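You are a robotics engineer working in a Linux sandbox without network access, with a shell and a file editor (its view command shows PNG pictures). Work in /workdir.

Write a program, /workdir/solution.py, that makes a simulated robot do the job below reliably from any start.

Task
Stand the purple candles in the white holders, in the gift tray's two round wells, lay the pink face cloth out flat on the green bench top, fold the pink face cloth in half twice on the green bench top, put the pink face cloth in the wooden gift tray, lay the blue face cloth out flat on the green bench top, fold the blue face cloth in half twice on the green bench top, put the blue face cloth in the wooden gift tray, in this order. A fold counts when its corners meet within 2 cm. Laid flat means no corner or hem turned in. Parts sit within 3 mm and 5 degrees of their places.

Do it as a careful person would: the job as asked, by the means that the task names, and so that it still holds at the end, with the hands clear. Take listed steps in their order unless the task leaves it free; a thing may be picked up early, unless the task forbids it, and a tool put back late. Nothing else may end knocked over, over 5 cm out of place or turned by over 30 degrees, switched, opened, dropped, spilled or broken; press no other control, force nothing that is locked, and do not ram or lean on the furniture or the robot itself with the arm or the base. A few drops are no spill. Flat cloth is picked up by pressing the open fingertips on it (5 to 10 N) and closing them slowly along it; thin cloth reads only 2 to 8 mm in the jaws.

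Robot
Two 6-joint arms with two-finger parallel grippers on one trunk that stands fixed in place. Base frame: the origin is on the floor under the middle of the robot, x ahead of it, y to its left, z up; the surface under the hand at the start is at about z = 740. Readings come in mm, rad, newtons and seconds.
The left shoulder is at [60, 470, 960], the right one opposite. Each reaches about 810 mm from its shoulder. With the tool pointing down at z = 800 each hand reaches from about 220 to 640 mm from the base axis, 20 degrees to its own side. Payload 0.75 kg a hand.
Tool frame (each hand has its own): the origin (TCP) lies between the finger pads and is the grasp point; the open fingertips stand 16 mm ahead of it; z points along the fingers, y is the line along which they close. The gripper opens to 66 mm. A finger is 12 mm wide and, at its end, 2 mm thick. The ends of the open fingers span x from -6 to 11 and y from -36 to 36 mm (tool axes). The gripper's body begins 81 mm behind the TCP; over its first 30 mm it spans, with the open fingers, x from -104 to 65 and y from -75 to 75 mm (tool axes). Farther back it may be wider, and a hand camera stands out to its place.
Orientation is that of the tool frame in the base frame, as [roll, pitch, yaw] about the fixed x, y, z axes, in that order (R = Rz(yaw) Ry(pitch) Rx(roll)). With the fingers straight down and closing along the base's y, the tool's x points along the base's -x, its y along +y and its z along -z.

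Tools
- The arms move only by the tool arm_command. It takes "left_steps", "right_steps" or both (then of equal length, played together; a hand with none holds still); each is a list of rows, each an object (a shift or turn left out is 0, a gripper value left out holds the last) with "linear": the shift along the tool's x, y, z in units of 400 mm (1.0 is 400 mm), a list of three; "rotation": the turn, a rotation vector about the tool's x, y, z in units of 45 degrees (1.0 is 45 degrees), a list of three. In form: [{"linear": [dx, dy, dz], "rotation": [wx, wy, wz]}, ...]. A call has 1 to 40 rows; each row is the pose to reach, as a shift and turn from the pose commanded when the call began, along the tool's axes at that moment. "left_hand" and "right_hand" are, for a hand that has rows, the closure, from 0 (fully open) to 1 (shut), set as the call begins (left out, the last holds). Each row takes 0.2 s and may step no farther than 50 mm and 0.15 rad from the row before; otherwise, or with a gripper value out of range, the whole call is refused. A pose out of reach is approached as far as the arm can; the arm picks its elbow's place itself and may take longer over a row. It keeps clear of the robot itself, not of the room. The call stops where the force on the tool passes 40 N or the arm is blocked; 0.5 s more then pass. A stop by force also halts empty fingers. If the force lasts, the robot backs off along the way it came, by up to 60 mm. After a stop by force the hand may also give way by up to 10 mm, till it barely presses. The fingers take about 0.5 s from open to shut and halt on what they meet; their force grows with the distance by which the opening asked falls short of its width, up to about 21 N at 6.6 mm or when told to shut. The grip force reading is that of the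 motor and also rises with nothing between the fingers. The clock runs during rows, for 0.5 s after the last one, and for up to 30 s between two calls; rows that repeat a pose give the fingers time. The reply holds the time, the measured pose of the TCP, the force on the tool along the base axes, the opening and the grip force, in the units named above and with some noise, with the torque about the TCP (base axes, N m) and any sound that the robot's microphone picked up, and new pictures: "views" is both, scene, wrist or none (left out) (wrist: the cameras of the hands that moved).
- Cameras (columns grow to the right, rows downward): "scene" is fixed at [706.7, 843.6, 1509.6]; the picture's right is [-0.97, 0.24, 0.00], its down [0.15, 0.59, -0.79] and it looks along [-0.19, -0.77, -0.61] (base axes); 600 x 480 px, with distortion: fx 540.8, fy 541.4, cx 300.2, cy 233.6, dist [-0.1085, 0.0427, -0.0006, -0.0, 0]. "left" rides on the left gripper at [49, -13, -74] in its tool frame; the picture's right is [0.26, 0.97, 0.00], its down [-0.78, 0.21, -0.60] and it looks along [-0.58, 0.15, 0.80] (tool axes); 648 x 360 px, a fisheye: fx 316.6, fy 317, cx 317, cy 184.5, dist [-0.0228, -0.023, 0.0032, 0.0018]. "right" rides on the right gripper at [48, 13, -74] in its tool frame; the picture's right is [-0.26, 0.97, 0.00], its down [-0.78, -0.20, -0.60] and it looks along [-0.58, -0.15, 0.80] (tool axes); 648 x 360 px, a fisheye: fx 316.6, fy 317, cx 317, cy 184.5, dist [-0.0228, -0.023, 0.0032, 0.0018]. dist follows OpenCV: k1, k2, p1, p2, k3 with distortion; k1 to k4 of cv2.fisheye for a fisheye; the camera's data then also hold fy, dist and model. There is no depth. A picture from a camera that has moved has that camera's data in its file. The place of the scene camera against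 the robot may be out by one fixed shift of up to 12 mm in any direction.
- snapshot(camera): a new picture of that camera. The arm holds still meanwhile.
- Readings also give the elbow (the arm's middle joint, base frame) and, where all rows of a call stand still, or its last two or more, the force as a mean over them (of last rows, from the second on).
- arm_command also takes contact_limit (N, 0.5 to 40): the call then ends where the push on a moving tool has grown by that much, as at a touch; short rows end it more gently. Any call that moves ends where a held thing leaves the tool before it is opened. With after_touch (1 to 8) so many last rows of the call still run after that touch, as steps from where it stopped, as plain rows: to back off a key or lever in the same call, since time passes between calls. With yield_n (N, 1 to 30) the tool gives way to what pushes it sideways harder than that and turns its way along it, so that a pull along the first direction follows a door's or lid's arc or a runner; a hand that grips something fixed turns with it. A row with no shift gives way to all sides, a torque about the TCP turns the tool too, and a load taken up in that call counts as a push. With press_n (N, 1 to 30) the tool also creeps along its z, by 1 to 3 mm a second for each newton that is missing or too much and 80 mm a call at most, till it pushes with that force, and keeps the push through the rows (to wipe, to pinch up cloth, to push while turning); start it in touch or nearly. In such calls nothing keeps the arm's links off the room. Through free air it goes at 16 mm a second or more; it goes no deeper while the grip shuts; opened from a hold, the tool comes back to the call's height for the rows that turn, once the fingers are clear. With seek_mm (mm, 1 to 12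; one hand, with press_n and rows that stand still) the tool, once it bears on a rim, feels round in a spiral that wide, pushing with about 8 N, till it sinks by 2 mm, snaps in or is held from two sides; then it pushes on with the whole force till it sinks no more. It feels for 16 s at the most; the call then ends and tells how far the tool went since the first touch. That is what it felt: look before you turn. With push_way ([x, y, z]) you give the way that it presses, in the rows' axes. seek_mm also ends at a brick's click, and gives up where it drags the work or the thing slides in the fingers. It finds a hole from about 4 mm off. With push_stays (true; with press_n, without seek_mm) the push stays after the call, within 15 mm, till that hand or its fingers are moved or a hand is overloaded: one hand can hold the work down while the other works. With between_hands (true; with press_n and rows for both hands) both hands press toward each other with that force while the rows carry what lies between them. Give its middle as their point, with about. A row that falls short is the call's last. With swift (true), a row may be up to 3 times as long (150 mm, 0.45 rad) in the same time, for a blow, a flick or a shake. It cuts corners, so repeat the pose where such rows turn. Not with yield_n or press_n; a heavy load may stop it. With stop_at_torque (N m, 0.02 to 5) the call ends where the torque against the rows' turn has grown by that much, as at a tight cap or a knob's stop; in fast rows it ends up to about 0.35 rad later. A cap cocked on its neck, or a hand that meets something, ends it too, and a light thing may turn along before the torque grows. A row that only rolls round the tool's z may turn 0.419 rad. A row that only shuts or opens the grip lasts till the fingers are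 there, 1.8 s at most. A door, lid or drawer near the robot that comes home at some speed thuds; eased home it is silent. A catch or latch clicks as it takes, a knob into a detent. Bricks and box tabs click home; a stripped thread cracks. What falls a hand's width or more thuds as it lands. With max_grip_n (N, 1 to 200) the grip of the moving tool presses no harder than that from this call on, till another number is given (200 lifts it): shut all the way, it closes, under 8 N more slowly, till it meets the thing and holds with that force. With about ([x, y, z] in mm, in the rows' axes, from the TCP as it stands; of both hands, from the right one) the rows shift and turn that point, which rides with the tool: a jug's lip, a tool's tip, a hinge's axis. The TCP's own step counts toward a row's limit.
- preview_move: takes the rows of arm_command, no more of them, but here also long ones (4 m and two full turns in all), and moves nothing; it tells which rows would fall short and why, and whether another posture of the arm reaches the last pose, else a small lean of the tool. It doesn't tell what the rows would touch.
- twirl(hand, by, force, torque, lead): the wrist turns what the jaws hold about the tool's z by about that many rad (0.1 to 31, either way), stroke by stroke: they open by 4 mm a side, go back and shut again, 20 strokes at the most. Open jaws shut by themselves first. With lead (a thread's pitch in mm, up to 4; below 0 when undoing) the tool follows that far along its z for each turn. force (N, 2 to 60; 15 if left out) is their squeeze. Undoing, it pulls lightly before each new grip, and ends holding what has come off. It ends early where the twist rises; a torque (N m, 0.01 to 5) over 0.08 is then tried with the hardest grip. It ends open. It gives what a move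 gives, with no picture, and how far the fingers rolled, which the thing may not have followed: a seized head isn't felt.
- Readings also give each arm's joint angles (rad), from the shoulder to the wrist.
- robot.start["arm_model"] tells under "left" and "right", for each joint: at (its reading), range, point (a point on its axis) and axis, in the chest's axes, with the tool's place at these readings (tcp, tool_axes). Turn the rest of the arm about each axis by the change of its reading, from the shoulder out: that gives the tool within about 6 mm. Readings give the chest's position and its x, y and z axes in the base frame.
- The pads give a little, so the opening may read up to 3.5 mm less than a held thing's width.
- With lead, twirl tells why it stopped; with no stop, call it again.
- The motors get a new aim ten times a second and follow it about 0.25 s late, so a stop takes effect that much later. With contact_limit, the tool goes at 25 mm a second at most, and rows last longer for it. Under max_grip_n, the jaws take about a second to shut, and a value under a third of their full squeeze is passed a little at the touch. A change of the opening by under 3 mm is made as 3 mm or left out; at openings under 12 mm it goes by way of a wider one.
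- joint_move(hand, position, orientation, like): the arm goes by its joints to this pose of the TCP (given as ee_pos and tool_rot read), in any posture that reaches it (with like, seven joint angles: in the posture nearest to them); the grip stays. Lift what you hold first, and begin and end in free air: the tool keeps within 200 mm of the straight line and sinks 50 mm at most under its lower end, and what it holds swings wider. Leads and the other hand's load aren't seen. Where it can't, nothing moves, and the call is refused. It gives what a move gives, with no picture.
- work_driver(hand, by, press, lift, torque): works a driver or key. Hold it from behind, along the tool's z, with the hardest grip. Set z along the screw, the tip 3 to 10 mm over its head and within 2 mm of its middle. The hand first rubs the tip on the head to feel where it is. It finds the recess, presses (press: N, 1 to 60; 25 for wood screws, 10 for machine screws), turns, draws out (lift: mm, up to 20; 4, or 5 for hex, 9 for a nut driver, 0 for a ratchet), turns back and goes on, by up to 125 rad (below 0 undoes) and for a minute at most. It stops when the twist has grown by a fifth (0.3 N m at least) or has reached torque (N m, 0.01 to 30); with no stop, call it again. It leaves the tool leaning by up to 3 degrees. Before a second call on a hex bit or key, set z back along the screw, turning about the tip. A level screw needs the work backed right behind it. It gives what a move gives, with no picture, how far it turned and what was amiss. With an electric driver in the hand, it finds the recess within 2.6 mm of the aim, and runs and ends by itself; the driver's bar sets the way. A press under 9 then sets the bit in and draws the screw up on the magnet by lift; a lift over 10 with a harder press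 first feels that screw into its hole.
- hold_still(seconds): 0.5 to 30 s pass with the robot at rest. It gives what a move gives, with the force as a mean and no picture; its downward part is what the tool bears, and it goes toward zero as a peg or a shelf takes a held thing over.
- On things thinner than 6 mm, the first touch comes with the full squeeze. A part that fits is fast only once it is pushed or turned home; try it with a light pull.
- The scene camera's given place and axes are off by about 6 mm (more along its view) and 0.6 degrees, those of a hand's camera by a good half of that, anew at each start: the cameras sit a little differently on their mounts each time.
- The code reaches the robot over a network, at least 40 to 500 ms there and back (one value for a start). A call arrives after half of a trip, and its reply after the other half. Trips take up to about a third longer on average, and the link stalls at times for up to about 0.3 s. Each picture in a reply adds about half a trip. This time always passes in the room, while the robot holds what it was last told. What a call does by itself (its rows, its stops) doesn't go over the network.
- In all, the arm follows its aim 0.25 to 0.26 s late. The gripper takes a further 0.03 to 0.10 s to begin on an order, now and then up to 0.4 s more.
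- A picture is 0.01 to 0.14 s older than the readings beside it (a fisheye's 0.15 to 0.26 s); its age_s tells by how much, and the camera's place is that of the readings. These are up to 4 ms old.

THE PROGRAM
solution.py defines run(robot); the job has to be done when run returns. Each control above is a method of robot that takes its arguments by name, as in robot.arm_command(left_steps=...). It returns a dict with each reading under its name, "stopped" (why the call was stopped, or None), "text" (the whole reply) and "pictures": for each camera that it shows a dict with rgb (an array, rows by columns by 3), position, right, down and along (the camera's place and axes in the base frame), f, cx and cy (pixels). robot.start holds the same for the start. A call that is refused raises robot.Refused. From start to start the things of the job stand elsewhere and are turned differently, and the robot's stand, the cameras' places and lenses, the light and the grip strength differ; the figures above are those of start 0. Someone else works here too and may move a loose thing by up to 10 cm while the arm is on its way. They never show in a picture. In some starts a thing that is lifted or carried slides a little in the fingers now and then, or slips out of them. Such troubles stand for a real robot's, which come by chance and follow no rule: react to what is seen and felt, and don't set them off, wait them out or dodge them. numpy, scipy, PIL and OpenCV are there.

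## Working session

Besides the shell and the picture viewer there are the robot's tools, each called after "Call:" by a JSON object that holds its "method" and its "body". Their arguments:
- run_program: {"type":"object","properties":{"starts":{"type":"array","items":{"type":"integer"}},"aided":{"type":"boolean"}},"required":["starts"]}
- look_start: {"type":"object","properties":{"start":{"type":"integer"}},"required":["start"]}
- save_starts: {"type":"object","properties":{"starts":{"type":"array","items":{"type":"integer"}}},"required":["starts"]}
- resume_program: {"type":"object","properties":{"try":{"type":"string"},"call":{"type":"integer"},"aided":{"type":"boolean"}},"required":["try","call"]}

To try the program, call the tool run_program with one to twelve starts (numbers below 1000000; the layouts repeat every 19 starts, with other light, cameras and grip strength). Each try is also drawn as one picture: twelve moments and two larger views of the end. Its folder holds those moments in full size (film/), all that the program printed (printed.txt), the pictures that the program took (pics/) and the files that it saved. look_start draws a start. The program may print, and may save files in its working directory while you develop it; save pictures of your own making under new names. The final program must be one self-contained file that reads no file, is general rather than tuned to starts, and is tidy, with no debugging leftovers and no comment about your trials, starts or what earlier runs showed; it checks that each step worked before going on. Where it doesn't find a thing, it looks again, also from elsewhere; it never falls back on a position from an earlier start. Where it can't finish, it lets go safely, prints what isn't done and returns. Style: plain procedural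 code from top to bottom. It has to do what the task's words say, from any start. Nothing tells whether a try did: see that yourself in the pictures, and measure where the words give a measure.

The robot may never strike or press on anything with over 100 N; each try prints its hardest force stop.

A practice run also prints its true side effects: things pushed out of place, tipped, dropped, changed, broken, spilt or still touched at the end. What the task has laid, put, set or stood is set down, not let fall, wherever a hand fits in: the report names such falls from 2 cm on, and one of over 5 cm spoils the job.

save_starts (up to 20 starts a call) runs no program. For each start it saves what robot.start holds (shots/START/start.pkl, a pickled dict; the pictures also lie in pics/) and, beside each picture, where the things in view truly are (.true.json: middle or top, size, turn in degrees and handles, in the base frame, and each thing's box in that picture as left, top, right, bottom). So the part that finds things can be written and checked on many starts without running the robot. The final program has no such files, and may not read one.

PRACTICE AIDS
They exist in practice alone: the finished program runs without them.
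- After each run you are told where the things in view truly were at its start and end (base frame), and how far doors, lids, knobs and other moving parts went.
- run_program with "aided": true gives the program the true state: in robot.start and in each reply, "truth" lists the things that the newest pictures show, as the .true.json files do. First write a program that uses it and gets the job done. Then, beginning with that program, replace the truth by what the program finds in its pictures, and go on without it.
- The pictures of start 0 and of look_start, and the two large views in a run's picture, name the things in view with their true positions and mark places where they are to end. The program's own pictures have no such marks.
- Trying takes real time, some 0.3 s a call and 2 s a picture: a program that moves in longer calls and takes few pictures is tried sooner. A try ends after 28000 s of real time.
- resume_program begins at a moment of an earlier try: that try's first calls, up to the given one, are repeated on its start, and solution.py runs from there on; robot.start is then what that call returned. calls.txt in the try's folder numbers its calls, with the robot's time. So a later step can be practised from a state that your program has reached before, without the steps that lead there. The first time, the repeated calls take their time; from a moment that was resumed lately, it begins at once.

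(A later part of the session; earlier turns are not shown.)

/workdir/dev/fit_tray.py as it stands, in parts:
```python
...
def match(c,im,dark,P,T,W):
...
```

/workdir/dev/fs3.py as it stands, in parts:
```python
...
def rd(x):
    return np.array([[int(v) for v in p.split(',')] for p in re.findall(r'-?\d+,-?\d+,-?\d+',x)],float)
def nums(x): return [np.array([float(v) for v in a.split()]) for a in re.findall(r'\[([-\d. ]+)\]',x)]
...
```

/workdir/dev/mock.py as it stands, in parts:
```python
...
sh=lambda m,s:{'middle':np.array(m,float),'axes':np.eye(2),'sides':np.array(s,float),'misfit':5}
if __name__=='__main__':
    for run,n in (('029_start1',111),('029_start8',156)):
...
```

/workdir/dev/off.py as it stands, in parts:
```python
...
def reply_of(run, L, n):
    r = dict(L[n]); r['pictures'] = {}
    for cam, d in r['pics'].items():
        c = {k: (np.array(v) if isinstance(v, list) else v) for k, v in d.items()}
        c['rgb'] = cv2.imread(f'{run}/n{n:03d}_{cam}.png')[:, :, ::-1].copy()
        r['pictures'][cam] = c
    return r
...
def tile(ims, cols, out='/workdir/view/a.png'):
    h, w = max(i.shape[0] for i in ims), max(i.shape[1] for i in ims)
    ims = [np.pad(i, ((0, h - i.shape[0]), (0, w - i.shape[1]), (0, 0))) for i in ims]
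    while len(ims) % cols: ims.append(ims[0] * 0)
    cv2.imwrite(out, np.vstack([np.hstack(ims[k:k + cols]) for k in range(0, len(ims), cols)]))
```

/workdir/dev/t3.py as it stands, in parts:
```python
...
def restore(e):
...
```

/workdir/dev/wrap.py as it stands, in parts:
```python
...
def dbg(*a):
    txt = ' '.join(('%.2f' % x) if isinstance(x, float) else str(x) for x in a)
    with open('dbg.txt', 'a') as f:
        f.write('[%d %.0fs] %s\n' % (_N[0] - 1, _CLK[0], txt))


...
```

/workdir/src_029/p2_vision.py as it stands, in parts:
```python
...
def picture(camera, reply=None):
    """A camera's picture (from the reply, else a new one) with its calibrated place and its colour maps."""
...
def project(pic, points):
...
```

```bash
cd /workdir; cat dev/sm.py | head -50; grep -v quiet runs/031_start21/dbg.txt | sed -n '/CANDLES DONE/,$p' | cut -c1-220 | head -120
```

```text
"""sm.py RUNPREFIX: one line of cloth moves per run"""
import sys, glob, re, numpy as np
def pairs(c):
    d=lambda i,j:np.hypot(*(c[i,:2]-c[j,:2]))
    return min(sorted((d(0,1),d(2,3)))[::-1],sorted((d(1,2),d(0,3)))[::-1])
for run in sorted(glob.glob(f'/workdir/runs/{sys.argv[1]}*'),key=lambda r:(r.split('/')[-1][:3],int(r.split('start')[1].split('_')[0]))):
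    out=[]; t=0
    for l in open(run+'/dbg.txt'):
        m=re.match(r'\[(\d+) (\d+)s\] (.*)',l)
        if not m: continue
        n,t,x=m.groups()
        if x.startswith('CANDLES'): out.append(f'candles {t}s')
        elif x.startswith('TRUTH folds'):
            w=x.split(); f=int(w[2]); c=np.array([[int(v) for v in p.split(',')] for p in w[4:8]])
            op=re.search(r'open (\S+)',x).group(1); sp=re.search(r'spread (\d+)',x).group(1)
            out.append(f'[{n}]'+(f'o{op[1:] if op[0]=="0" else op}' if f==0 else 'F1(%d,%d)'%tuple(pairs(c)) if f==1 else f'F2({sp})' if f==2 else f'T({sp})'))
        elif x.startswith('PLAN'): out.append('LR' if 'left' in x and 'right' in x else 'L' if 'left' in x else 'R')
        elif x.startswith('NOT SIGHTED'): out.append('unseen')
        elif x.startswith('NO POSES'): out.append('nopose')
        elif x.startswith('CARRY FAILED'): out.append('SLIP' if 'True' in x else 'HELDUP')
        elif x.startswith('pinched') and float(x.split()[-1])<0.8: out.append('miss')
        elif x.startswith('scooped') and float(x.split(' W ')[1].split()[0])<0.8: out.append('smiss')
        elif x.startswith('SHORT') and out and out[-1]!='short': out.append('short')
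        elif 'passed its limit' in x: out.append('FORCE')
        elif 'left the tool' in x: out.append('LOST')
        elif x.startswith('PACKED'): out.append('\n    PACKED')
        elif x.startswith('GAVE') or 'Traceback' in x: out.append('GAVEUP')
    print(run.split('/')[-1],' '.join(out),t+'s')
[135 223s] CANDLES DONE
[136 226s] TRUTH folds 0 pink 428,440,3 383,326,3 424,343,33 509,442,3 sides [123, 44, 130, 81] spread 171 open 0.39 top 51
[136 226s] SHAPE 0 [183.6 155.7] misfit 31 area 0.38 [434.1 350.2]
[136 226s] PLAN 1.00 {'left': (array([510.5, 441. ]), 17.0)}
[141 237s] pinched left [509.3 414.9 755.9  -1.3  -0.1  -0. ] z 5.9 [ 2.2 -2.2  8.2] B W 3.80
[146 251s] TRUTH folds 0 pink 304,81,3 408,52,8 392,99,22 375,321,7 sides [108, 50, 223, 250] spread 271 open 0.43 top 41
[146 251s] SHAPE 0 [142.  229.8] misfit 71 area 0.41 [400.8 173.6]
[146 251s] PLAN 0.58 {'left': (array([364.1, 288.6]), 0.0), 'right': (array([306.5,  81.7]), 17.0)}
[151 264s] pinched left [366.2 288.2 756.3  -2.   -0.1  -0.2] z 8.4 [ 4.  -2.5  9.2] A W 2.00
[151 264s] pinched right [311.2  99.  756.3   1.4   0.    0.2] z 2.9 [2.1 1.6 3.4] A W 3.60
[157 280s] TRUTH folds 0 pink 295,-69,10 544,-67,8 548,191,8 292,180,5 sides [249, 258, 256, 249] spread 362 open 1.00 top 10
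[157 280s] SHAPE 0 [256.6 256.9] misfit 11 area 0.98 [423.3  58.2]
[157 280s] VARIANTS {'pinch': 'A', 'f1': 'A', 'f2': 'B', 't': 'A', 'inset2': 36.0, 'inset3': 90.0, 's2': 'B', 's3': 'A'}
[162 292s] pinched left [547.8 169.4 756.3  -1.6   0.   -0.2] z 3.9 [ 1.4 -4.8  4.8] A W 2.90
[162 292s] pinched right [537.5 -48.  755.8   1.3   0.1   0.4] z 2.6 [3.  7.3 2.6] A W 2.50
[162 292s] TRUTH pinched pink 306,-71,10 542,-50,17 548,180,9 305,184,5 sides [237, 230, 243, 255] spread 348 open 0.98 top 17
[163 293s] TRUTH taut pink 320,-70,10 560,-55,20 565,180,12 318,186,5 sides [240, 235, 247, 256] spread 350 open 0.99 top 20
[163 293s] taut tips [array([566. , 163.4, 747. ]), array([559.6, -41.9, 745.4])] insets [17, 17]
[164 296s] TRUTH arc pink 319,-70,10 378,-54,68 391,180,64 318,186,5 sides [61, 234, 73, 256] spread 260 open 0.55 top 68
[164 296s] goals [array([319.1, 185. ]), array([319.9, -66.9])] gathered [10, 17]
[165 298s] TRUTH down pink 320,-70,11 338,-60,27 330,173,23 316,186,3 sides [21, 233, 19, 256] spread 256 open 0.49 top 27
[165 298s] fold 1 at [array([332.7, 159.5, 755.8]), array([336.6, -54.6, 752.3])] [array([ 3.1, -2.6,  2.8]), array([-0.5,  1.1, -0.7])]
[168 310s] TRUTH folds 1 pink 320,-76,8 327,-81,12 308,173,18 316,181,3 sides [9, 255, 11, 257] spread 262 open 0.51 top 24
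[168 310s] SHAPE 1 [127.1 266.8] misfit 11 area 0.50 [378.7  46.4]
[169 314s] TRUTH check1 pink 320,-76,8 327,-81,12 308,173,18 316,181,3 sides [9, 255, 11, 257] spread 262 open 0.51 top 24
[176 332s] scooped left z 0.2 depth 15.0 W 7.00 lean 0.15
[177 334s] TRUTH dragged pink 291,41,9 297,36,12 312,282,36 329,278,8 sides [8, 246, 17, 240] spread 246 open 0.49 top 40
[177 334s] tail [294.8  31.2] True W 6.50 tip [355.4 259.2 757.8]
[179 340s] fold 2 at [334.1  58.5 776.6] [ 0.7 -0.7  0.6] W 6.10 edge [294.8  38.2] True
[182 347s] TRUTH folds 2 pink 291,41,4 298,36,8 282,30,8 291,36,29 sides [9, 17, 11, 5] spread 17 open 0.28 top 42
[182 347s] SHAPE 2 [135.4 137.5] misfit 15 area 0.28 [358.2  78.1]
[183 352s] TRUTH check2y pink 291,41,4 298,36,8 282,30,8 291,36,29 sides [9, 17, 11, 5] spread 17 open 0.28 top 42
[184 354s] TRUTH check2d pink 291,41,4 298,36,8 282,30,8 291,36,29 sides [9, 17, 11, 5] spread 17 open 0.28 top 42
[185 357s] TRUTH check2x pink 291,41,4 298,36,8 282,30,8 291,36,29 sides [9, 17, 11, 5] spread 17 open 0.28 top 42
[185 357s] tray [136] [ 496.6 -189.6   -0. ] -0.24 2.84
[194 376s] scooped right z -0.6 depth 38.7 W 8.60 lean 0.15
[194 376s] can take [True, True, True, True, True]
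[195 382s] over tray W 7.20
[195 382s] TRUTH over pink 564,-228,116 575,-220,138 570,-234,150 564,-214,158 sides [14, 15, 21, 14] spread 20 open 0.12 top 175
[199 392s] TRUTH folds 3 pink 605,-271,13 630,-271,14 551,-271,8 548,-256,19 sides [25, 79, 15, 59] spread 83 open 0.27 top 45
[199 392s] in tray [137.  142.7] misfit 25 [ 16.7 -21. ]
[200 395s] TRUTH check3y pink 605,-271,13 630,-271,14 551,-271,8 548,-256,19 sides [25, 79, 15, 59] spread 83 open 0.27 top 45
[201 398s] TRUTH check3d pink 605,-271,13 630,-271,14 551,-271,8 548,-256,19 sides [25, 79, 15, 59] spread 83 open 0.27 top 45
[202 401s] TRUTH check3x pink 605,-271,13 630,-271,14 551,-271,8 548,-256,19 sides [25, 79, 15, 59] spread 83 open 0.27 top 45
[206 414s] take out 0 W 10.40
[211 429s] TRUTH folds 0 pink 379,73,26 415,60,56 360,77,18 340,103,23 sides [38, 58, 33, 49] spread 86 open 0.24 top 71
[211 429s] SHAPE 0 [147.9 129.2] misfit 43 area 0.24 [416.3  90.4]
[211 429s] PLAN 1.00 {'left': (array([439.1,  13.2]), 17.0)}
[212 433s] SHORT left h row 14 (row 14: the arm is stretched; short by 12.0 mm and 0.017 rad)
[216 441s] pinched left [439.1  39.6 755.9  -1.    0.1   0. ] z 0.1 [ 8.9 -0.5  3.4] B W 5.90
[221 454s] TRUTH folds 0 pink 267,312,6 246,284,6 352,110,3 318,61,9 sides [35, 204, 60, 256] spread 256 open 0.51 top 26
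[221 454s] SHAPE 0 [134.6 258.9] misfit 11 area 0.50 [347.3 190.7]
[221 454s] PLAN 0.69 {'left': (array([378.1, 314.2]), 0.0), 'right': (array([450.3,  87.7]), 17.0)}
[222 459s] NO POSES
[223 464s] TRUTH folds 0 pink 267,312,6 246,284,6 352,110,3 318,61,9 sides [35, 204, 60, 256] spread 256 open 0.51 top 26
[223 464s] SHAPE 0 [134.6 259.3] misfit 11 area 0.50 [347.4 190.7]
[223 464s] PLAN 0.63 {'left': (array([241.3, 279.9]), 17.0), 'right': (array([321.9,  55.2]), 17.0)}
[228 476s] pinched left [260.  269.1 756.3  -0.9   0.1  -0.1] z 2.2 [2.7 0.6 2.2] A W 2.30
[228 476s] pinched right [316.5  81.2 756.3   2.   -0.1   0.2] z 3.3 [1.5 4.8 3.5] A W 2.30
[234 492s] TRUTH folds 0 pink 384,126,10 298,171,13 479,65,7 317,-54,8 sides [97, 210, 201, 192] spread 225 open 0.46 top 41
[234 492s] SHAPE 0 [154.3 241.1] misfit 54 area 0.45 [390.3  48.7]
[234 492s] PLAN 0.89 {'left': (array([479.3,  61.8]), 17.0)}
[235 496s] SHORT left h row 13 (row 13: the arm is stretched; short by 10.0 mm and 0.017 rad)
[236 497s] SHORT left h row 4 (row 4: joint 2 at its end (1 is at the shoulder); short by 9.0 mm and 0.0 rad)
[239 503s] pinched left [465.7  67.1 756.   -0.5  -0.    0. ] z 1.7 [-2.9 -8.3  1.7] A W 2.50
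[244 515s] TRUTH folds 0 pink 292,8,3 361,199,2 390,319,11 429,132,3 sides [203, 123, 191, 185] spread 326 open 0.53 top 27
[244 515s] SHAPE 0 [143.9 290.6] misfit 59 area 0.51 [385.2 151.4]
[244 515s] PLAN 0.37 {'left': (array([428.5,  66.4]), 0.0), 'right': (array([309.9, -15.7]), 17.0)}
[249 531s] pinched left [427.2  78.6 755.6  -2.3  -0.4  -0.3] z 1.7 [ 4.7 -3.4  3.5] B W 4.70
[249 531s] pinched right [327.9  17.1 755.2   0.8   0.3   0.4] z 3.8 [0.3 8.5 7.1] B W 5.60
[255 552s] TRUTH folds 0 pink 324,-39,3 524,-28,5 504,224,3 247,200,3 sides [200, 253, 258, 251] spread 358 open 0.93 top 29
[255 552s] SHAPE 0 [255.3 249.3] misfit 39 area 0.92 [389.8  90.3]
[255 552s] PLAN 1.48 {'left': (array([507.5, 221. ]), 17.0), 'right': (array([526.8, -29.8]), 17.0)}
[260 564s] pinched left [504.5 203.7 756.3  -1.5   0.   -0.2] z 3.3 [ 1.  -5.   3.1] A W 0.00
[260 564s] pinched right [517.7 -12.4 755.6   1.3   0.1   0.5] z 2.0 [2.7 9.3 2.2] A W 2.20
[263 572s] TRUTH folds 0 pink 304,-45,3 528,-20,11 507,227,3 257,205,3 sides [225, 248, 251, 254] spread 352 open 0.96 top 24
[263 572s] SHAPE 0 [250.6 257.3] misfit 22 area 0.94 [397.5  90. ]
[263 572s] PLAN 1.26 {'left': (array([259.3, 202.8]), 17.0), 'right': (array([308.2, -45.4]), 17.0)}
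[268 584s] STOPPED stopped in row 1 (left hand): the force on the tool passed its limit at 40 N (the readings are from after the 
[268 584s] pinched left [266.6 188.4 756.2  -1.5   0.1  -0.2] z -1.6 [-1.3 -2.2  2.1] B W 3.40
[268 584s] pinched right [304.3 -22.3 756.1   2.    0.    0.1] z -0.2 [ 3.4 -1.2  2.2] B W 3.80
[274 599s] TRUTH folds 0 pink 280,-61,3 533,-55,11 533,200,3 275,193,3 sides [253, 255, 258, 254] spread 363 open 1.00 top 11
[274 599s] SHAPE 0 [257.1 258.2] misfit 7 area 1.00 [409.7  67.6]
[274 599s] VARIANTS {'pinch': 'A', 'f1': 'B', 'f2': 'B', 't': 'B', 'inset2': 56.0, 'inset3': 48.0, 's2': 'A', 's3': 'B'}
[279 612s] pinched left [531.  179.9 756.3  -1.6   0.   -0.2] z 5.1 [ 1.  -1.6  5. ] A W 0.00
[279 612s] pinched right [527.5 -36.8 755.8   1.3   0.1   0.4] z 2.0 [1.6 7.5 2.2] A W 2.50
[282 618s] TRUTH folds 0 pink 296,-63,3 543,-47,13 536,201,3 285,193,3 sides [248, 248, 251, 256] spread 356 open 0.99 top 13
[282 618s] SHAPE 0 [253.6 258.4] misfit 7 area 0.98 [417.5  68.1]
[282 618s] VARIANTS {'pinch': 'B', 'f1': 'A', 'f2': 'B', 't': 'B', 'inset2': 36.0, 'inset3': 90.0, 's2': 'B', 's3': 'A'}
[287 631s] pinched left [530.7 180.1 756.2  -1.5  -0.1  -0.2] z 2.6 [-0.6 -3.7  4.9] B W 4.00
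[287 631s] pinched right [533.  -30.2 755.7   1.1   0.1   0.4] z -0.6 [0.  9.  1.7] B W 3.10
[287 631s] TRUTH pinched pink 309,-64,3 531,-33,18 530,195,4 297,192,3 sides [224, 228, 233, 256] spread 340 open 0.96 top 18
[288 632s] TRUTH taut pink 323,-60,3 546,-35,18 549,198,5 315,197,3 sides [224, 233, 234, 257] spread 342 open 0.96 top 18
[288 632s] taut tips [array([547.4, 178.3, 745.5]), array([549.5, -16.8, 743.8])] insets [17, 17]
[289 635s] TRUTH arc pink 323,-60,3 393,-47,72 391,191,63 315,197,3 sides [71, 238, 76, 257] spread 260 open 0.55 top 73
[289 635s] goals [array([315.3, 194.5]), array([324.2, -56.7])] gathered [26, 30]
[290 638s] TRUTH down pink 322,-60,3 356,-51,32 343,190,17 315,197,3 sides [35, 241, 29, 257] spread 257 open 0.51 top 32
[290 638s] fold 1 at [array([342.9, 172. , 755.2]), array([354.3, -41.6, 755. ])] [array([ 0.9, -0.6,  2.2]), array([0.4, 2.9, 2. ])]
[293 644s] TRUTH folds 1 pink 322,-57,3 329,-63,11 315,190,21 315,197,3 sides [9, 253, 7, 254] spread 260 open 0.51 top 21
[293 644s] SHAPE 1 [126.8 267.5] misfit 8 area 0.51 [381.2  63.6]
[294 649s] TRUTH check1 pink 322,-57,3 329,-63,11 315,190,21 315,197,3 sides [9, 253, 7, 254] spread 260 open 0.51 top 21
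[301 667s] scooped left z 2.2 depth 15.4 W 5.90 lean 0.15
[302 669s] TRUTH dragged pink 293,45,3 299,39,11 317,280,40 334,285,10 sides [8, 242, 18, 243] spread 248 open 0.49 top 45
[302 669s] tail [296.3  34.7] True W 5.60 tip [355.9 259.7 759.5]
[304 675s] fold 2 at [334.1  65.5 774.9] [-0.7  0.7 -1.1] W 5.20 edge [296.3  43.7] True
[307 681s] TRUTH folds 2 pink 293,45,3 300,39,8 288,36,9 290,46,27 sides [9, 12, 10, 3] spread 12 open 0.27 top 41
[307 681s] SHAPE 2 [133.6 140.3] misfit 11 area 0.28 [361.3  88. ]
[308 686s] TRUTH check2y pink 293,45,3 300,39,8 288,36,9 290,46,27 sides [9, 12, 10, 3] spread 12 open 0.27 top 41
[309 688s] TRUTH check2d pink 293,45,3 300,39,8 288,36,9 290,46,27 sides [9, 12, 10, 3] spread 12 open 0.27 top 41
[310 691s] TRUTH check2x pink 293,45,3 300,39,8 288,36,9 290,46,27 sides [9, 12, 10, 3] spread 12 open 0.27 top 41
[310 691s] tray [134] [ 496.6 -189.8   -0. ] -0.25 2.63
[319 711s] scooped right z 1.1 depth 36.6 W 8.60 lean 0.20
[319 711s] can take [True, True, True, True, True]
[320 716s] over tray W 6.80
[320 716s] TRUTH over pink 582,-248,13 609,-225,118 602,-230,116 579,-221,124 sides [35, 9, 25, 27] spread 35 open 0.16 top 164
[324 726s] TRUTH folds 3 pink 585,-249,8 648,-252,18 571,-252,8 569,-246,18 sides [63, 77, 6, 16] spread 79 open 0.26 top 54
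[324 726s] in tray [130.9 145.2] misfit 31 [19.9 -5.2]
[325 730s] TRUTH check3y pink 585,-249,8 648,-252,18 571,-252,8 569,-246,18 sides [63, 77, 6, 16] spread 79 open 0.26 top 54
[326 733s] TRUTH check3d pink 585,-249,8 648,-252,18 571,-252,8 569,-246,18 sides [63, 77, 6, 16] spread 79 open 0.26 top 54
[327 736s] TRUTH check3x pink 585,-249,8 648,-252,18 571,-252,8 569,-246,18 sides [63, 77, 6, 16] spread 79 open 0.26 top 54
```

```bash
cd /workdir; cat > dev/vs.py <<'EOF'
"""vs.py RUNPREFIX: per-attempt variant table"""
import sys, glob, re, ast, numpy as np, pickle
def rd(x):
    return np.array([[int(v) for v in p.split(',')] for p in re.findall(r'-?\d+,-?\d+,-?\d+',x)],float)
def spread(c): return np.linalg.norm(c[:,None,:2]-c[:,:2],axis=-1).max()
def load(prefix):
    R=[]
    for run in sorted(glob.glob(f'/workdir/runs/{prefix}*'),key=lambda r:(r.split('/')[-1][:3],int(r.split('start')[1].split('_')[0]))):
        e=None; c0=None
        for l in open(run+'/dbg.txt'):
            m=re.match(r'\[(\d+) (\d+)s\] (.*)',l)
            if not m: continue
            n,t,x=m.groups(); n=int(n)
            if x.startswith('TRUTH folds 0'):
                c0=rd(x); e=None; name=x.split()[3]
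            elif x.startswith('VARIANTS'):
                c=c0; o=np.argsort(c[:,0]); near,far=o[:2],o[2:]
                nr,nl=near[np.argsort(c[near,1])]; fr,fl=far[np.argsort(c[far,1])]
                e=dict(run=run.split('/')[-1],n=n,V=ast.literal_eval(x[9:]),name=name,pw=[],sw=[],sd=[],N={}); R.append(e); idx=[nr,fr,fl,nl]; e['flat']=c[idx]
            elif e is None: continue
            elif x.startswith('TRUTH'):
                tag=x.split()[1]+(x.split()[2] if x.split()[1]=='folds' else '')
                if tag not in e: e[tag]=rd(x)[idx]; e['N'][tag]=n
            elif x.startswith('pinched'): e['pw'].append(float(x.split()[-1]))
            elif x.startswith('scooped'): e['sw'].append(float(x.split(' W ')[1].split()[0])); e['sd'].append(float(x.split('depth ')[1].split()[0]))
            elif x.startswith('goals'): e['g']=ast.literal_eval(x.split('gathered')[1].strip())
            elif x.startswith('over tray'): e['ow']=float(x.split()[-1])
            elif x.startswith('take out'): e['out']=(int(x.split()[2]),float(x.split()[-1]))
            elif x.startswith('SHAPE') or x.startswith('in tray'): e.setdefault('shape',[]).append(x)
            elif 'CARRY FAILED' in x: e['slip']=n
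    return R
if __name__=='__main__':
    f=lambda v:'%3d,%3d'%(v[0],v[1])
    for e in load(sys.argv[1]):
        V=e['V']; s='%s %3d p%s%s '%(e['run'][9:].rjust(2),e['n'],V.get('pinch'),V.get('f1'))+' '.join('%.1f'%w for w in e['pw'])
        if 'folds1' in e:
            c=e['folds1']; s+=' g%-8s F1 L %s R %s'%(str(e.get('g')).replace(' ',''),f(c[2]-c[3]),f(c[1]-c[0]))
        if e['sw']: s+=' | s%s%d f%s w%.1f'%(V['s2'],V['inset2'],V['f2'],e['sw'][0])
        if 'folds2' in e:
            c=e['folds2']; s+=' '+' '.join(f(c[k]-c[0]) for k in (1,2,3))+' (%d)'%spread(c)
        if len(e['sw'])>1: s+=' | s%s%d t%s w%.1f'%(V['s3'],V['inset3'],V['t'],e['sw'][1])
        if 'over' in e: s+=' o%.1f(%d)'%(e['ow'],spread(e['over']))
        if 'folds3' in e:
            c=e['folds3']; s+=' '+' '.join(f(c[k]-c[0]) for k in (1,2,3))+' (%d)'%spread(c)
        if 'slip' in e: s+=' SLIP'
        print(s)
EOF
python3 dev/vs.py 031
```

```text
21 157 pAA 2.9 2.5 g[10,17]  F1 L  -8, -8 R   7, -5 | sB36 fB w7.0   7, -5  -9,-11   0, -5 (17) | sA90 tA w8.6 o7.2(20)  25,  0 -54,  0 -57, 15 (83)
21 274 pAB 0.0 2.5
21 282 pBA 4.0 3.1 g[26,30]  F1 L   0, -7 R   7, -6 | sB36 fB w5.9   7, -6  -5, -9  -3,  1 (12) | sA90 tB w8.6 o6.8(35)  63, -3 -14, -3 -16,  3 (79)
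21 368 pBA 4.0 3.4 g[22,31]  F1 L  -6,-10 R  11, -7 | sB56 fA w6.1   9, -8   4, -8  12, -7 (13) | sB48 tA w10.6 o10.1(9)  11,  0  11, -2  19,  1 (19)
21 486 pBB 3.8 3.8 g[22,29]  F1 L -19,-14 R   8,-11 | sA36 fA w7.7   6, -9   2,-12  19, -5 (19) | sA48 tB w8.6 o7.9(18)   8,-16   1, -7  13, -1 (17)
21 586 pBC 4.0 3.6 g[23,31]  F1 L  -4, -7 R   7, -5 | sA56 fB w8.8   4, -3   3,-17   6,-10 (17) | sB90 tA w7.6 o6.7(44)  34,-18 -67, 13 -66, 11 (105)
23 196 pAB 4.1 3.2 g[16,18]  F1 L   4, -7 R   9, -5 | sB56 fB w5.8   8, -6   8,-17   1, -7 (18) | sA48 tA w9.0 o8.4(26)  -3,  8   2, -5  -8,  3 (13)
23 309 pAB 2.3 3.8 g[13,17]  F1 L  -8, -5 R -13, -5 | sA56 fB w7.2 -12, -4 -18,-14 -12, -5 (22) | sA48 tA w8.1 o6.4(65)  69,-72  70,-95  72,-88 (118)
23 401 pBA 3.8 4.9 g[25,30]  F1 L  -7, -8 R  -4,-11 | sA36 fA w7.0  -2, -6 -16,  2  -8, 12 (18) | sB90 tA w8.4 o7.8(39)  -5, -7 -38, 16 -36, 25 (44)
24 231 pAC 3.4 2.4 g[34,27]  F1 L  34,  0 R  19,  6 | sA56 fA w7.8  22,  3  39, -9   3,  4 (40) | sA90 tB w10.9 o9.8(53)  15,  7  31,  8  -9, 23 (42)
24 334 pAB 2.8 1.6 g[12,16]  F1 L -12,-11 R   2, -8 | sB36 fB w4.7   1, -7 -14,  0  -3,  2 (16) | sA90 tB w10.8 o10.2(34)   6, -7 -13, 13  -7, 23 (32)
24 412 pBB 3.7 3.9 g[30,26]  F1 L  -1, -9 R  11, -9 | sB56 fB w6.0  10,-10  -1,-13  -3, -7 (14) | sA90 tB w8.0 o6.4(21)  19, -6 -33, 13 -40, 25 (66)
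26 228 pBA 4.1 3.8 g[28,31]  F1 L   1, -9 R  11, -6 | sA56 fB w7.9   8, -6  18,-24  15,-15 (30) | sA48 tB w8.8 o7.0(83)  80,-84  73,-80  70,-79 (116)
26 317 pBC 4.1 2.5 g[26,30]  F1 L   0, -6 R  16, -7 | sA36 fB w7.0  15, -6  -5, -9  -6, -4 (21) | sB48 tB w9.4 o8.3(106)  57,-166  34,-165  28,-150 (175)
26 397 pBB 2.7 4.0 g[19,31]  F1 L   3, -7 R  11, -2 | sB36 fB w9.7   4, -3   1,-13  -4,  0 (13) | sA90 tA w8.8 o8.1(26)   8, -3 -14,  3 -28, 17 (41)
27 220 pAC 3.1 2.2 g[25,14]  F1 L  38, -1 R  27,  0 | sA56 fB w8.2  28, -1  50,-10  11,  3 (50) | sA90 tB w8.9 o8.4(52)  -3,  4   9,  8 -30, 22 (41)
27 311 pAB 2.6 2.4 g[9,28]   F1 L -18,-18 R  19, -9 | sA36 fA w4.1  12, -8   4,  4  25, 12 (27) | sB48 tA w7.2 o6.7(130)   9, -1   5,  9 -19,200 (202)
27 408 pBC 4.1 3.6 g[23,25]  F1 L  -5, -6 R   7, -6 | sA56 fA w7.4   7, -3   6,  0  14,  8 (16) | sA90 tB w8.6 o8.2(31)
27 488 pAB 1.4 2.4 g[9,16]   F1 L  -5, -4 R   1, -4 | sA56 fB w7.7   0, -4   1,-18   3, -7 (18) | sA90 tA w7.2 o6.0(34)  33, -9 -45, -9 -52,  2 (85)
27 578 pAC 2.4 2.4 g[12,13]  F1 L   5, -4 R  11, -7 | sB56 fB w4.8   9, -2  19, -5   5, 12 (22) | sA48 tA w9.4 o8.4(19)   4, 14  15, 11  -3, 24 (24)
28 272 pBB 5.0 4.2 g[22,33]  F1 L  -9,-13 R   6,-11 | sA36 fA w8.5   3,-12 -16,-14  -8,-15 (21) | sB48 tB w11.0 o10.6(120)  37,-162  16,-174  23,-166 (174)
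28 360 pAC 2.2 1.9 4.5 g[6,28]   F1 L  10, -7 R  48, -1 | sA36 fA w8.2  46, -9  -2, -8 -14, -5 (60)
28 412 pAC 2.9 2.6 g[10,11]  F1 L   3,-14 R   6,-21 | sA56 fA w7.0
28 610 pAA 5.1 2.6 g[25,9]   F1 L  50, 12 R  23, 13
29 144 pAB 5.8 2.7 g[11,13]  F1 L -13, -8 R   1, -9 | sA56 fB w7.5   2, -6   2,-19  12,-10 (19) | sB90 tB w10.9 o10.2(16)   7, -8 -29, 12 -33, 26 (52)
29 252 pAB 2.4 2.7 g[18,16]  F1 L -12, -5 R  -7, -4 | sB36 fA w5.8  -8, -3 -20, -9  -9, -3 (21) | sA90 tA w8.2 o6.5(105)  49,-104  30,-106  34,-96 (114)
29 355 pBA 4.1 4.1 g[25,26]  F1 L  -2, -5 R   5, -4 | sB36 fA w5.4   2, -4  -4,-15  -1, -4 (15) | sA90 tB w8.2 o6.1(46)
29 479 pBA 4.1 4.1 g[34,27]  F1 L  -7, -4 R   1, -1 | sA36 fA w7.5  -2, -2 -13, -5  -5,  0 (13) | sA48 tA w8.2 o7.8(23)  -1, -1  -8, -6  -4,  2 (10)
31 165 pAA 3.0 4.6 7.3 g[19,11]  F1 L   2, -7 R  10, -7 | sA56 fB w9.2   9, -3  19,-12  13,  6 (22)
31 259 pBC 3.6 4.0 6.9 6.9 g[29,26]  F1 L   3,-10 R   7,-10 | sB36 fA w5.9   5, -7   3,  6  -1, 18 (25)
31 346 pBC 3.6 4.3 5.9 g[29,25]  F1 L   7, -8 R  11, -8 | sB56 fB w6.6   6, -7  17,-24   9,-11 (29)
31 493 pAB 2.6 2.6 SLIP
32 131 pAA 2.2 1.4 g[13,10]  F1 L  -6, -6 R  -1, -2 | sB56 fB w6.2  -2, -2  -5,-12  -1, -4 (13) | sA90 tB w11.2 o10.1(17)  -3, -9 -38, 10 -48, 25 (56)
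32 237 pBB 4.5 2.8 g[25,27]  F1 L -10, -8 R   3, -5 | sB56 fB w6.7   2, -6  -6,-16   1,-10 (17) | sB90 tB w10.9 o7.3(10)   4,-10 -12, -5 -14, 10 (26)
32 340 pBA 4.2 3.9 g[30,26]  F1 L   3, -5 R   4, -4 | sA56 fA w8.7
```

```bash
cd /workdir; python3 dev/sm.py 031 | sed 's/\[[0-9]*\]//g' | cut -c1-900
```

```text
031_start20 GAVEUP 34s
031_start21 candles 223s o.39 L o.43 LR o1.00 F1(11,8) F2(17) T(83) o.24 L short o.51 LR nopose o.51 LR o.46 L short o.53 LR o.93 LR miss o.96 LR FORCE o1.00 miss o.99 F1(9,7) F2(12) T(79) o.23 L o.40 LR o.56 LR o1.00 F1(13,11) F2(13) T(19) 
    PACKED o.20 L o.36 LR o.39 LR o.41 LR o.40 LR o.39 L o.44 LR o1.00 F1(23,13) F2(19) T(17) o.25 L o.37 LR o.35 LR o.87 LR o1.00 F1(8,8) F2(17) T(105) 
    PACKED 1555s
031_start23 candles 251s o.43 L LOST HELDUP o.32 L o.32 LR o.48 L o.53 L miss o.52 L miss o.54 LR o1.00 F1(10,8) F2(18) FORCE T(13) o.19 L short o.34 L o.43 L o.48 L o.54 LR FORCE o.56 LR o1.00 F1(13,9) FORCE FORCE F2(22) T(118) 
    PACKED o.20 L o.33 LR o.37 LR o.65 LR o.94 F1(11,10) LOST FORCE F2(18) T(44) o.26 L o.40 L o.60 LR o.65 LR miss o.64 LR o.77 LR miss miss o.82 L o.66 L short miss o.66 L o.52 L short o.48 LR o.76 L FORCE short o.37 L 
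    PACKED 1606s
031_start24 candles 282s o.43 L o.38 L o.41 L o.44 L o.52 L o.39 L o.30 LR o.65 LR o.90 LR o1.00 F1(34,19) F2(40) T(42) o.29 LR unseen o.29 LR unseen o.29 L o.33 L miss o.32 L o.46 LR o1.00 F1(16,8) F2(16) T(32) 
    PACKED o.20 L o.30 LR o.78 LR o1.00 F1(14,9) F2(14) T(66) short o.28 short o.28 short o.28 short o.28 short o.28 short o.28 short o.28 short o.28 short o.28 short o.28 short o.28 short o.28 short o.28 short 
    PACKED 1613s
031_start26 candles 210s o.41 miss o.41 o.41 L o.65 L short miss o.65 L short o.45 L o.51 LR unseen o.51 LR unseen o.51 L o.34 LR unseen o.34 LR miss o.35 L o.53 L miss o.53 L short o.48 LR o1.00 F1(12,9) F2(30) T(116) o.29 L o.46 LR o.74 LR o1.00 F1(17,6) F2(21) T(175) 
    PACKED o.27 L o.39 L o.58 LR o1.00 F1(11,7) F2(13) T(41) short o.27 short o.27 short o.27 short o.27 short o.27 short o.27 short o.27 short o.27 short o.27 short o.27 short o.27 short o.27 short o.27 short o.27 short o.27 short o.27 short o.27 short o.27 short 
    PACKED 1605s
031_start27 candles 228s o.44 L o.38 LR o.74 LR miss o.75 L FORCE short unseen o.75 L o.42 L short FORCE short miss o.42 L FORCE short unseen o.42 L o.54 LR o.92 LR o1.00 F1(38,27) FORCE F2(50) FORCE T(41) o.22 L o.34 L o.61 LR o1.00 F1(25,21) FORCE F2(27) T(202) o.20 L o.42 LR o.46 LR o.96 LR o1.00 F1(9,7) F2(16) FORCE 
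    PACKED o.25 L o.41 LR o.89 LR o1.00 F1(6,4) F2(18) T(85) o.43 LR o.80 LR o.81 LR short o1.00 F1(13,6) F2(22) T(24) 
    PACKED 1540s
031_start28 candles 252s o.41 L o.66 LR o.84 L LOST HELDUP o.61 L o.41 L o.58 LR short HELDUP o.59 LR o.85 LR nopose o.85 LR o.84 L FORCE unseen o.84 LR miss o.82 LR nopose o.82 L o.44 LR o.77 LR o1.00 F1(15,12) F2(21) T(174) o.27 L o.31 LR unseen o.31 LR o.38 LR o.99 F1(48,12) LOST F2(60) L o.41 LR o.99 F1(21,14) LOST 
    PACKED o.20 L o.52 L FORCE o.64 LR miss o.64 L o.56 LR miss o.56 L o.62 L FORCE short miss o.63 L FORCE o.48 LR LOST HELDUP o.71 LR o.93 LR o.95 LR o.97 L o.45 LR nopose o.45 L o.42 LR o.85 LR unseen o.85 LR o.94 F1(51,26) LR unseen o.55 LR unseen o.55 L FORCE unseen FORCE o.55 LR unseen 
    PACKED 1608s
031_start29 candles 220s o.40 unseen o.40 unseen o.40 unseen o.40 L o.49 LR FORCE o.99 F1(15,9) LOST F2(19) T(52) o.24 L miss o.24 L o.38 LR nopose o.38 L o.55 LR nopose o.55 LR o.58 LR o1.00 F1(13,8) F2(21) T(114) o.26 L o.37 L o.36 L o.53 LR miss o.53 LR o1.00 F1(6,5) F2(15) 
    PACKED o.26 L o.38 LR o.43 LR miss o.43 LR o.42 L o.37 L o.45 LR o.96 LR o1.00 F1(8,1) LOST F2(13) T(10) 
    PACKED 1426s
031_start31 candles 181s o.44 o.44 L o.60 LR o.54 LR o.59 LR unseen o.59 LR unseen o.59 L o.71 LR o.88 LR o1.00 F1(12,7) F2(22) L o.24 L o.42 L o.64 LR unseen o.64 LR unseen o.64 L o.47 LR o.80 LR o1.00 F1(12,10) F2(25) LR o.32 L o.41 LR nopose o.41 LR o.99 LR LOST HELDUP o.59 LR o.99 F1(13,10) F2(29) L 
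    PACKED o.27 L o.52 LR o.92 LR LOST SLIP o.33 L o.57 L o.43 L o.48 LR unseen o.48 LR short miss miss o.47 L miss o.48 LR unseen o.48 LR unseen o.48 L o.53 LR o.99 LOST SLIP o.48 LR unseen o.48 LR o.97 LR short o.97 LR o.91 LR 
    PACKED 1616s
031_start32 candles 217s o.53 L o.66 LR o.94 LR o1.00 F1(8,2) F2(13) T(56) o.23 L o.24 L o.33 L o.44 LR o.80 LR o1.00 F1(12,5) F2(17) T(26) o.20 L short o.37 L o.39 L o.51 LR o.72 LR o1.00 F1(5,5) LOST 
    PACKED o.23 L o.45 LR o.91 LR o.99 LR o1.00 LR o1.00 L o.51 LR o.77 LR o.97 LR o.99 LR o1.00 LR o.94 L o.56 LR o.93 LR o.95 LR o.97 LR short 
    PACKED 1630s
031_start35 GAVEUP 8s
031_start36 GAVEUP 265s
```

```bash
cd /workdir; cat dev/off.py dev/t3.py | head -120; cat dev/t22.py | head -60
```

```text
"""offline helpers: load the program's parts with a fake robot"""
import sys, json, pickle, glob, numpy as np, cv2
np.set_printoptions(precision=2, suppress=True, linewidth=160)
NS = {}
VERBOSE = [False]
def dbg(*a, **k):
    if VERBOSE[0]: print(*a)
NS['dbg'] = dbg; NS['dump'] = lambda *a, **k: None
for f in sorted(glob.glob('/workdir/src/p*.py')):
    exec(compile(open(f).read(), f, 'exec'), NS)
globals().update({k: v for k, v in NS.items() if not k.startswith('__')})
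class Fake:
    def __init__(s, start): s.start = start
    def hold_still(s, seconds): return s.start
def start_of(s):
    return pickle.load(open(f'/workdir/shots/{s % 19}/start.pkl', 'rb'))
def truth_of(s):
    T = {}
    for c in ('scene', 'left', 'right'):
        for t in json.load(open(f'/workdir/shots/{s % 19}/pics/000_{c}.true.json'))['things']:
            t.pop('box', None)
            if t not in T.setdefault(t['name'], []): T[t['name']].append(t)
    return T
def load(run):
    return [json.loads(l) for l in open(f'{run}/log.jsonl')]
def reply_of(run, L, n):
    r = dict(L[n]); r['pictures'] = {}
    for cam, d in r['pics'].items():
        c = {k: (np.array(v) if isinstance(v, list) else v) for k, v in d.items()}
        c['rgb'] = cv2.imread(f'{run}/n{n:03d}_{cam}.png')[:, :, ::-1].copy()
        r['pictures'][cam] = c
    return r
def draw(pic, pts, col=(0, 0, 255), im=None, k=1):
    im = cv2.resize(pic['rgb'][:, :, ::-1].copy(), None, fx=k, fy=k, interpolation=cv2.INTER_CUBIC) if im is None else im
    for p in project(pic, np.asarray(pts).reshape(-1, 3)):
        cv2.circle(im, (int(round((p[0] + .5) * k - .5)), int(round((p[1] + .5) * k - .5))), 1, col, -1)
    return im
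def tile(ims, cols, out='/workdir/view/a.png'):
    h, w = max(i.shape[0] for i in ims), max(i.shape[1] for i in ims)
    ims = [np.pad(i, ((0, h - i.shape[0]), (0, w - i.shape[1]), (0, 0))) for i in ims]
    while len(ims) % cols: ims.append(ims[0] * 0)
    cv2.imwrite(out, np.vstack([np.hstack(ims[k:k + cols]) for k in range(0, len(ims), cols)]))
from off import *
def restore(e):
    rig.clear(); world.clear()
    def arr(v):
        if isinstance(v, dict): return {k: arr(x) for k, x in v.items()}
        if isinstance(v, list):
            try: return np.array(v, float) if v and v[0] is not None and not isinstance(v[0], str) else v
            except Exception: return v
        return v
    rig.update(arr(e['rig'])); world.update(arr(e['world']))
    world['filled'] = e['world'].get('filled')
    take_readings(e)
if __name__ == '__main__':
    run = sys.argv[1]; L = load(run); ims = []
    for n in map(int, sys.argv[3:]):
        e = L[n]; restore(e); cam = [c for c in e['pics'] if c != 'scene'][0]
        pic = picture(cam, reply_of(run, L, n))
        im = cv2.resize(pic['rgb'][:, :, ::-1].copy(), None, fx=2, fy=2, interpolation=cv2.INTER_CUBIC)
        im = np.clip(255*(im/255.)**0.7,0,255).astype(np.uint8)
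        ims.append(im[60:660, 300:1000])
    tile(ims, int(sys.argv[2]))
from t3 import *
ims=[]
for a in sys.argv[1:]:
    run,n,name=a.split(':'); n=int(n); run='../runs/'+run; L=load(run); restore(L[n]); pic=picture('scene',reply_of(run,L,n))
    t=[t for t in L[n]['truth'] if t['name'].startswith(name+' face')][0]; tip=tip_of(rig['left']['pose'])
    low=tip[:2]-[110,290]; P=grid(low,low+[240,380],0.75); im=plan_view(pic,pic['rgb'][:,:,::-1].astype(np.float32),P,3.0).astype(np.uint8)
    f=lambda p:(int((p[1]-low[1])/.75),int((p[0]-low[0])/.75))
    for p in t['own_corners']: cv2.circle(im,f(p),4,(0,0,255),1)
    for p in t['corners']: cv2.circle(im,f(p),4,(255,255,255),1)
    cv2.circle(im,f(tip),4,(0,255,255),1); ax=heading(np.pi/2-0.08); fw=turned(ax,-np.pi/2); b=tip[:2]+80*fw
    e=sight_edge(pic,name,b-200*ax,b-40*ax,-fw,40,3.0)
    if e: cv2.line(im,f(e[0]),f(e[1]),(0,255,255),1)
    ims.append(im)
tile(ims,3)
```

```bash
cd /workdir/dev; sed -i "s/NS\['dbg'\] = dbg;/NS['V']={'pinch':'B'}; NS['dbg'] = dbg;/" off.py; cat > t23.py <<'EOF'
from t3 import *
import vs
tag=sys.argv[1]; sel=[int(x) for x in sys.argv[3:]]
E=[e for e in vs.load('031') if tag in e]
print(len(E))
ims=[]
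for k in sel:
    e=E[k]; run='../runs/'+e['run']; L=load(run); n=e['N'][tag]; restore(L[n]); pic=picture('right',reply_of(run,L,n))
    c=e[tag]+[0,0,740]
    im=cv2.resize(pic['rgb'][:,:,::-1].copy(),None,fx=2,fy=2,interpolation=cv2.INTER_CUBIC)
    for p,col in zip(project(pic,c),[(0,0,255),(0,255,255),(0,255,0),(255,0,0)]):
        cv2.circle(im,(int(p[0]*2),int(p[1]*2)),4,col,1)
    x0,y0=project(pic,c).mean(axis=0)*2
    x0=int(np.clip(x0-330,0,1296-660)); y0=int(np.clip(y0-280,0,720-440))
    im=im[y0:y0+440,x0:x0+660].copy()
    cv2.putText(im,'%d %s %d sp %d'%(k,e['run'][4:],n,vs.spread(c)),(5,20),0,0.6,(255,255,255),2)
    ims.append(im)
tile(ims,int(sys.argv[2]))
EOF
python3 t23.py check3d 3 2 3 5 7 12 15 18 22 24
```

```text
24Traceback (most recent call last):
  File "/workdir/dev/t23.py", line 8, in <module>
    e=E[k]; run='../runs/'+e['run']; L=load(run); n=e['N'][tag]; restore(L[n]); pic=picture('right',reply_of(run,L,n))
      ~^^^
IndexError: list index out of range
```

```bash
cd /workdir/dev; python3 t23.py check3d 3 2 3 5 7 12 15 18 21 23
```

```text
24
```

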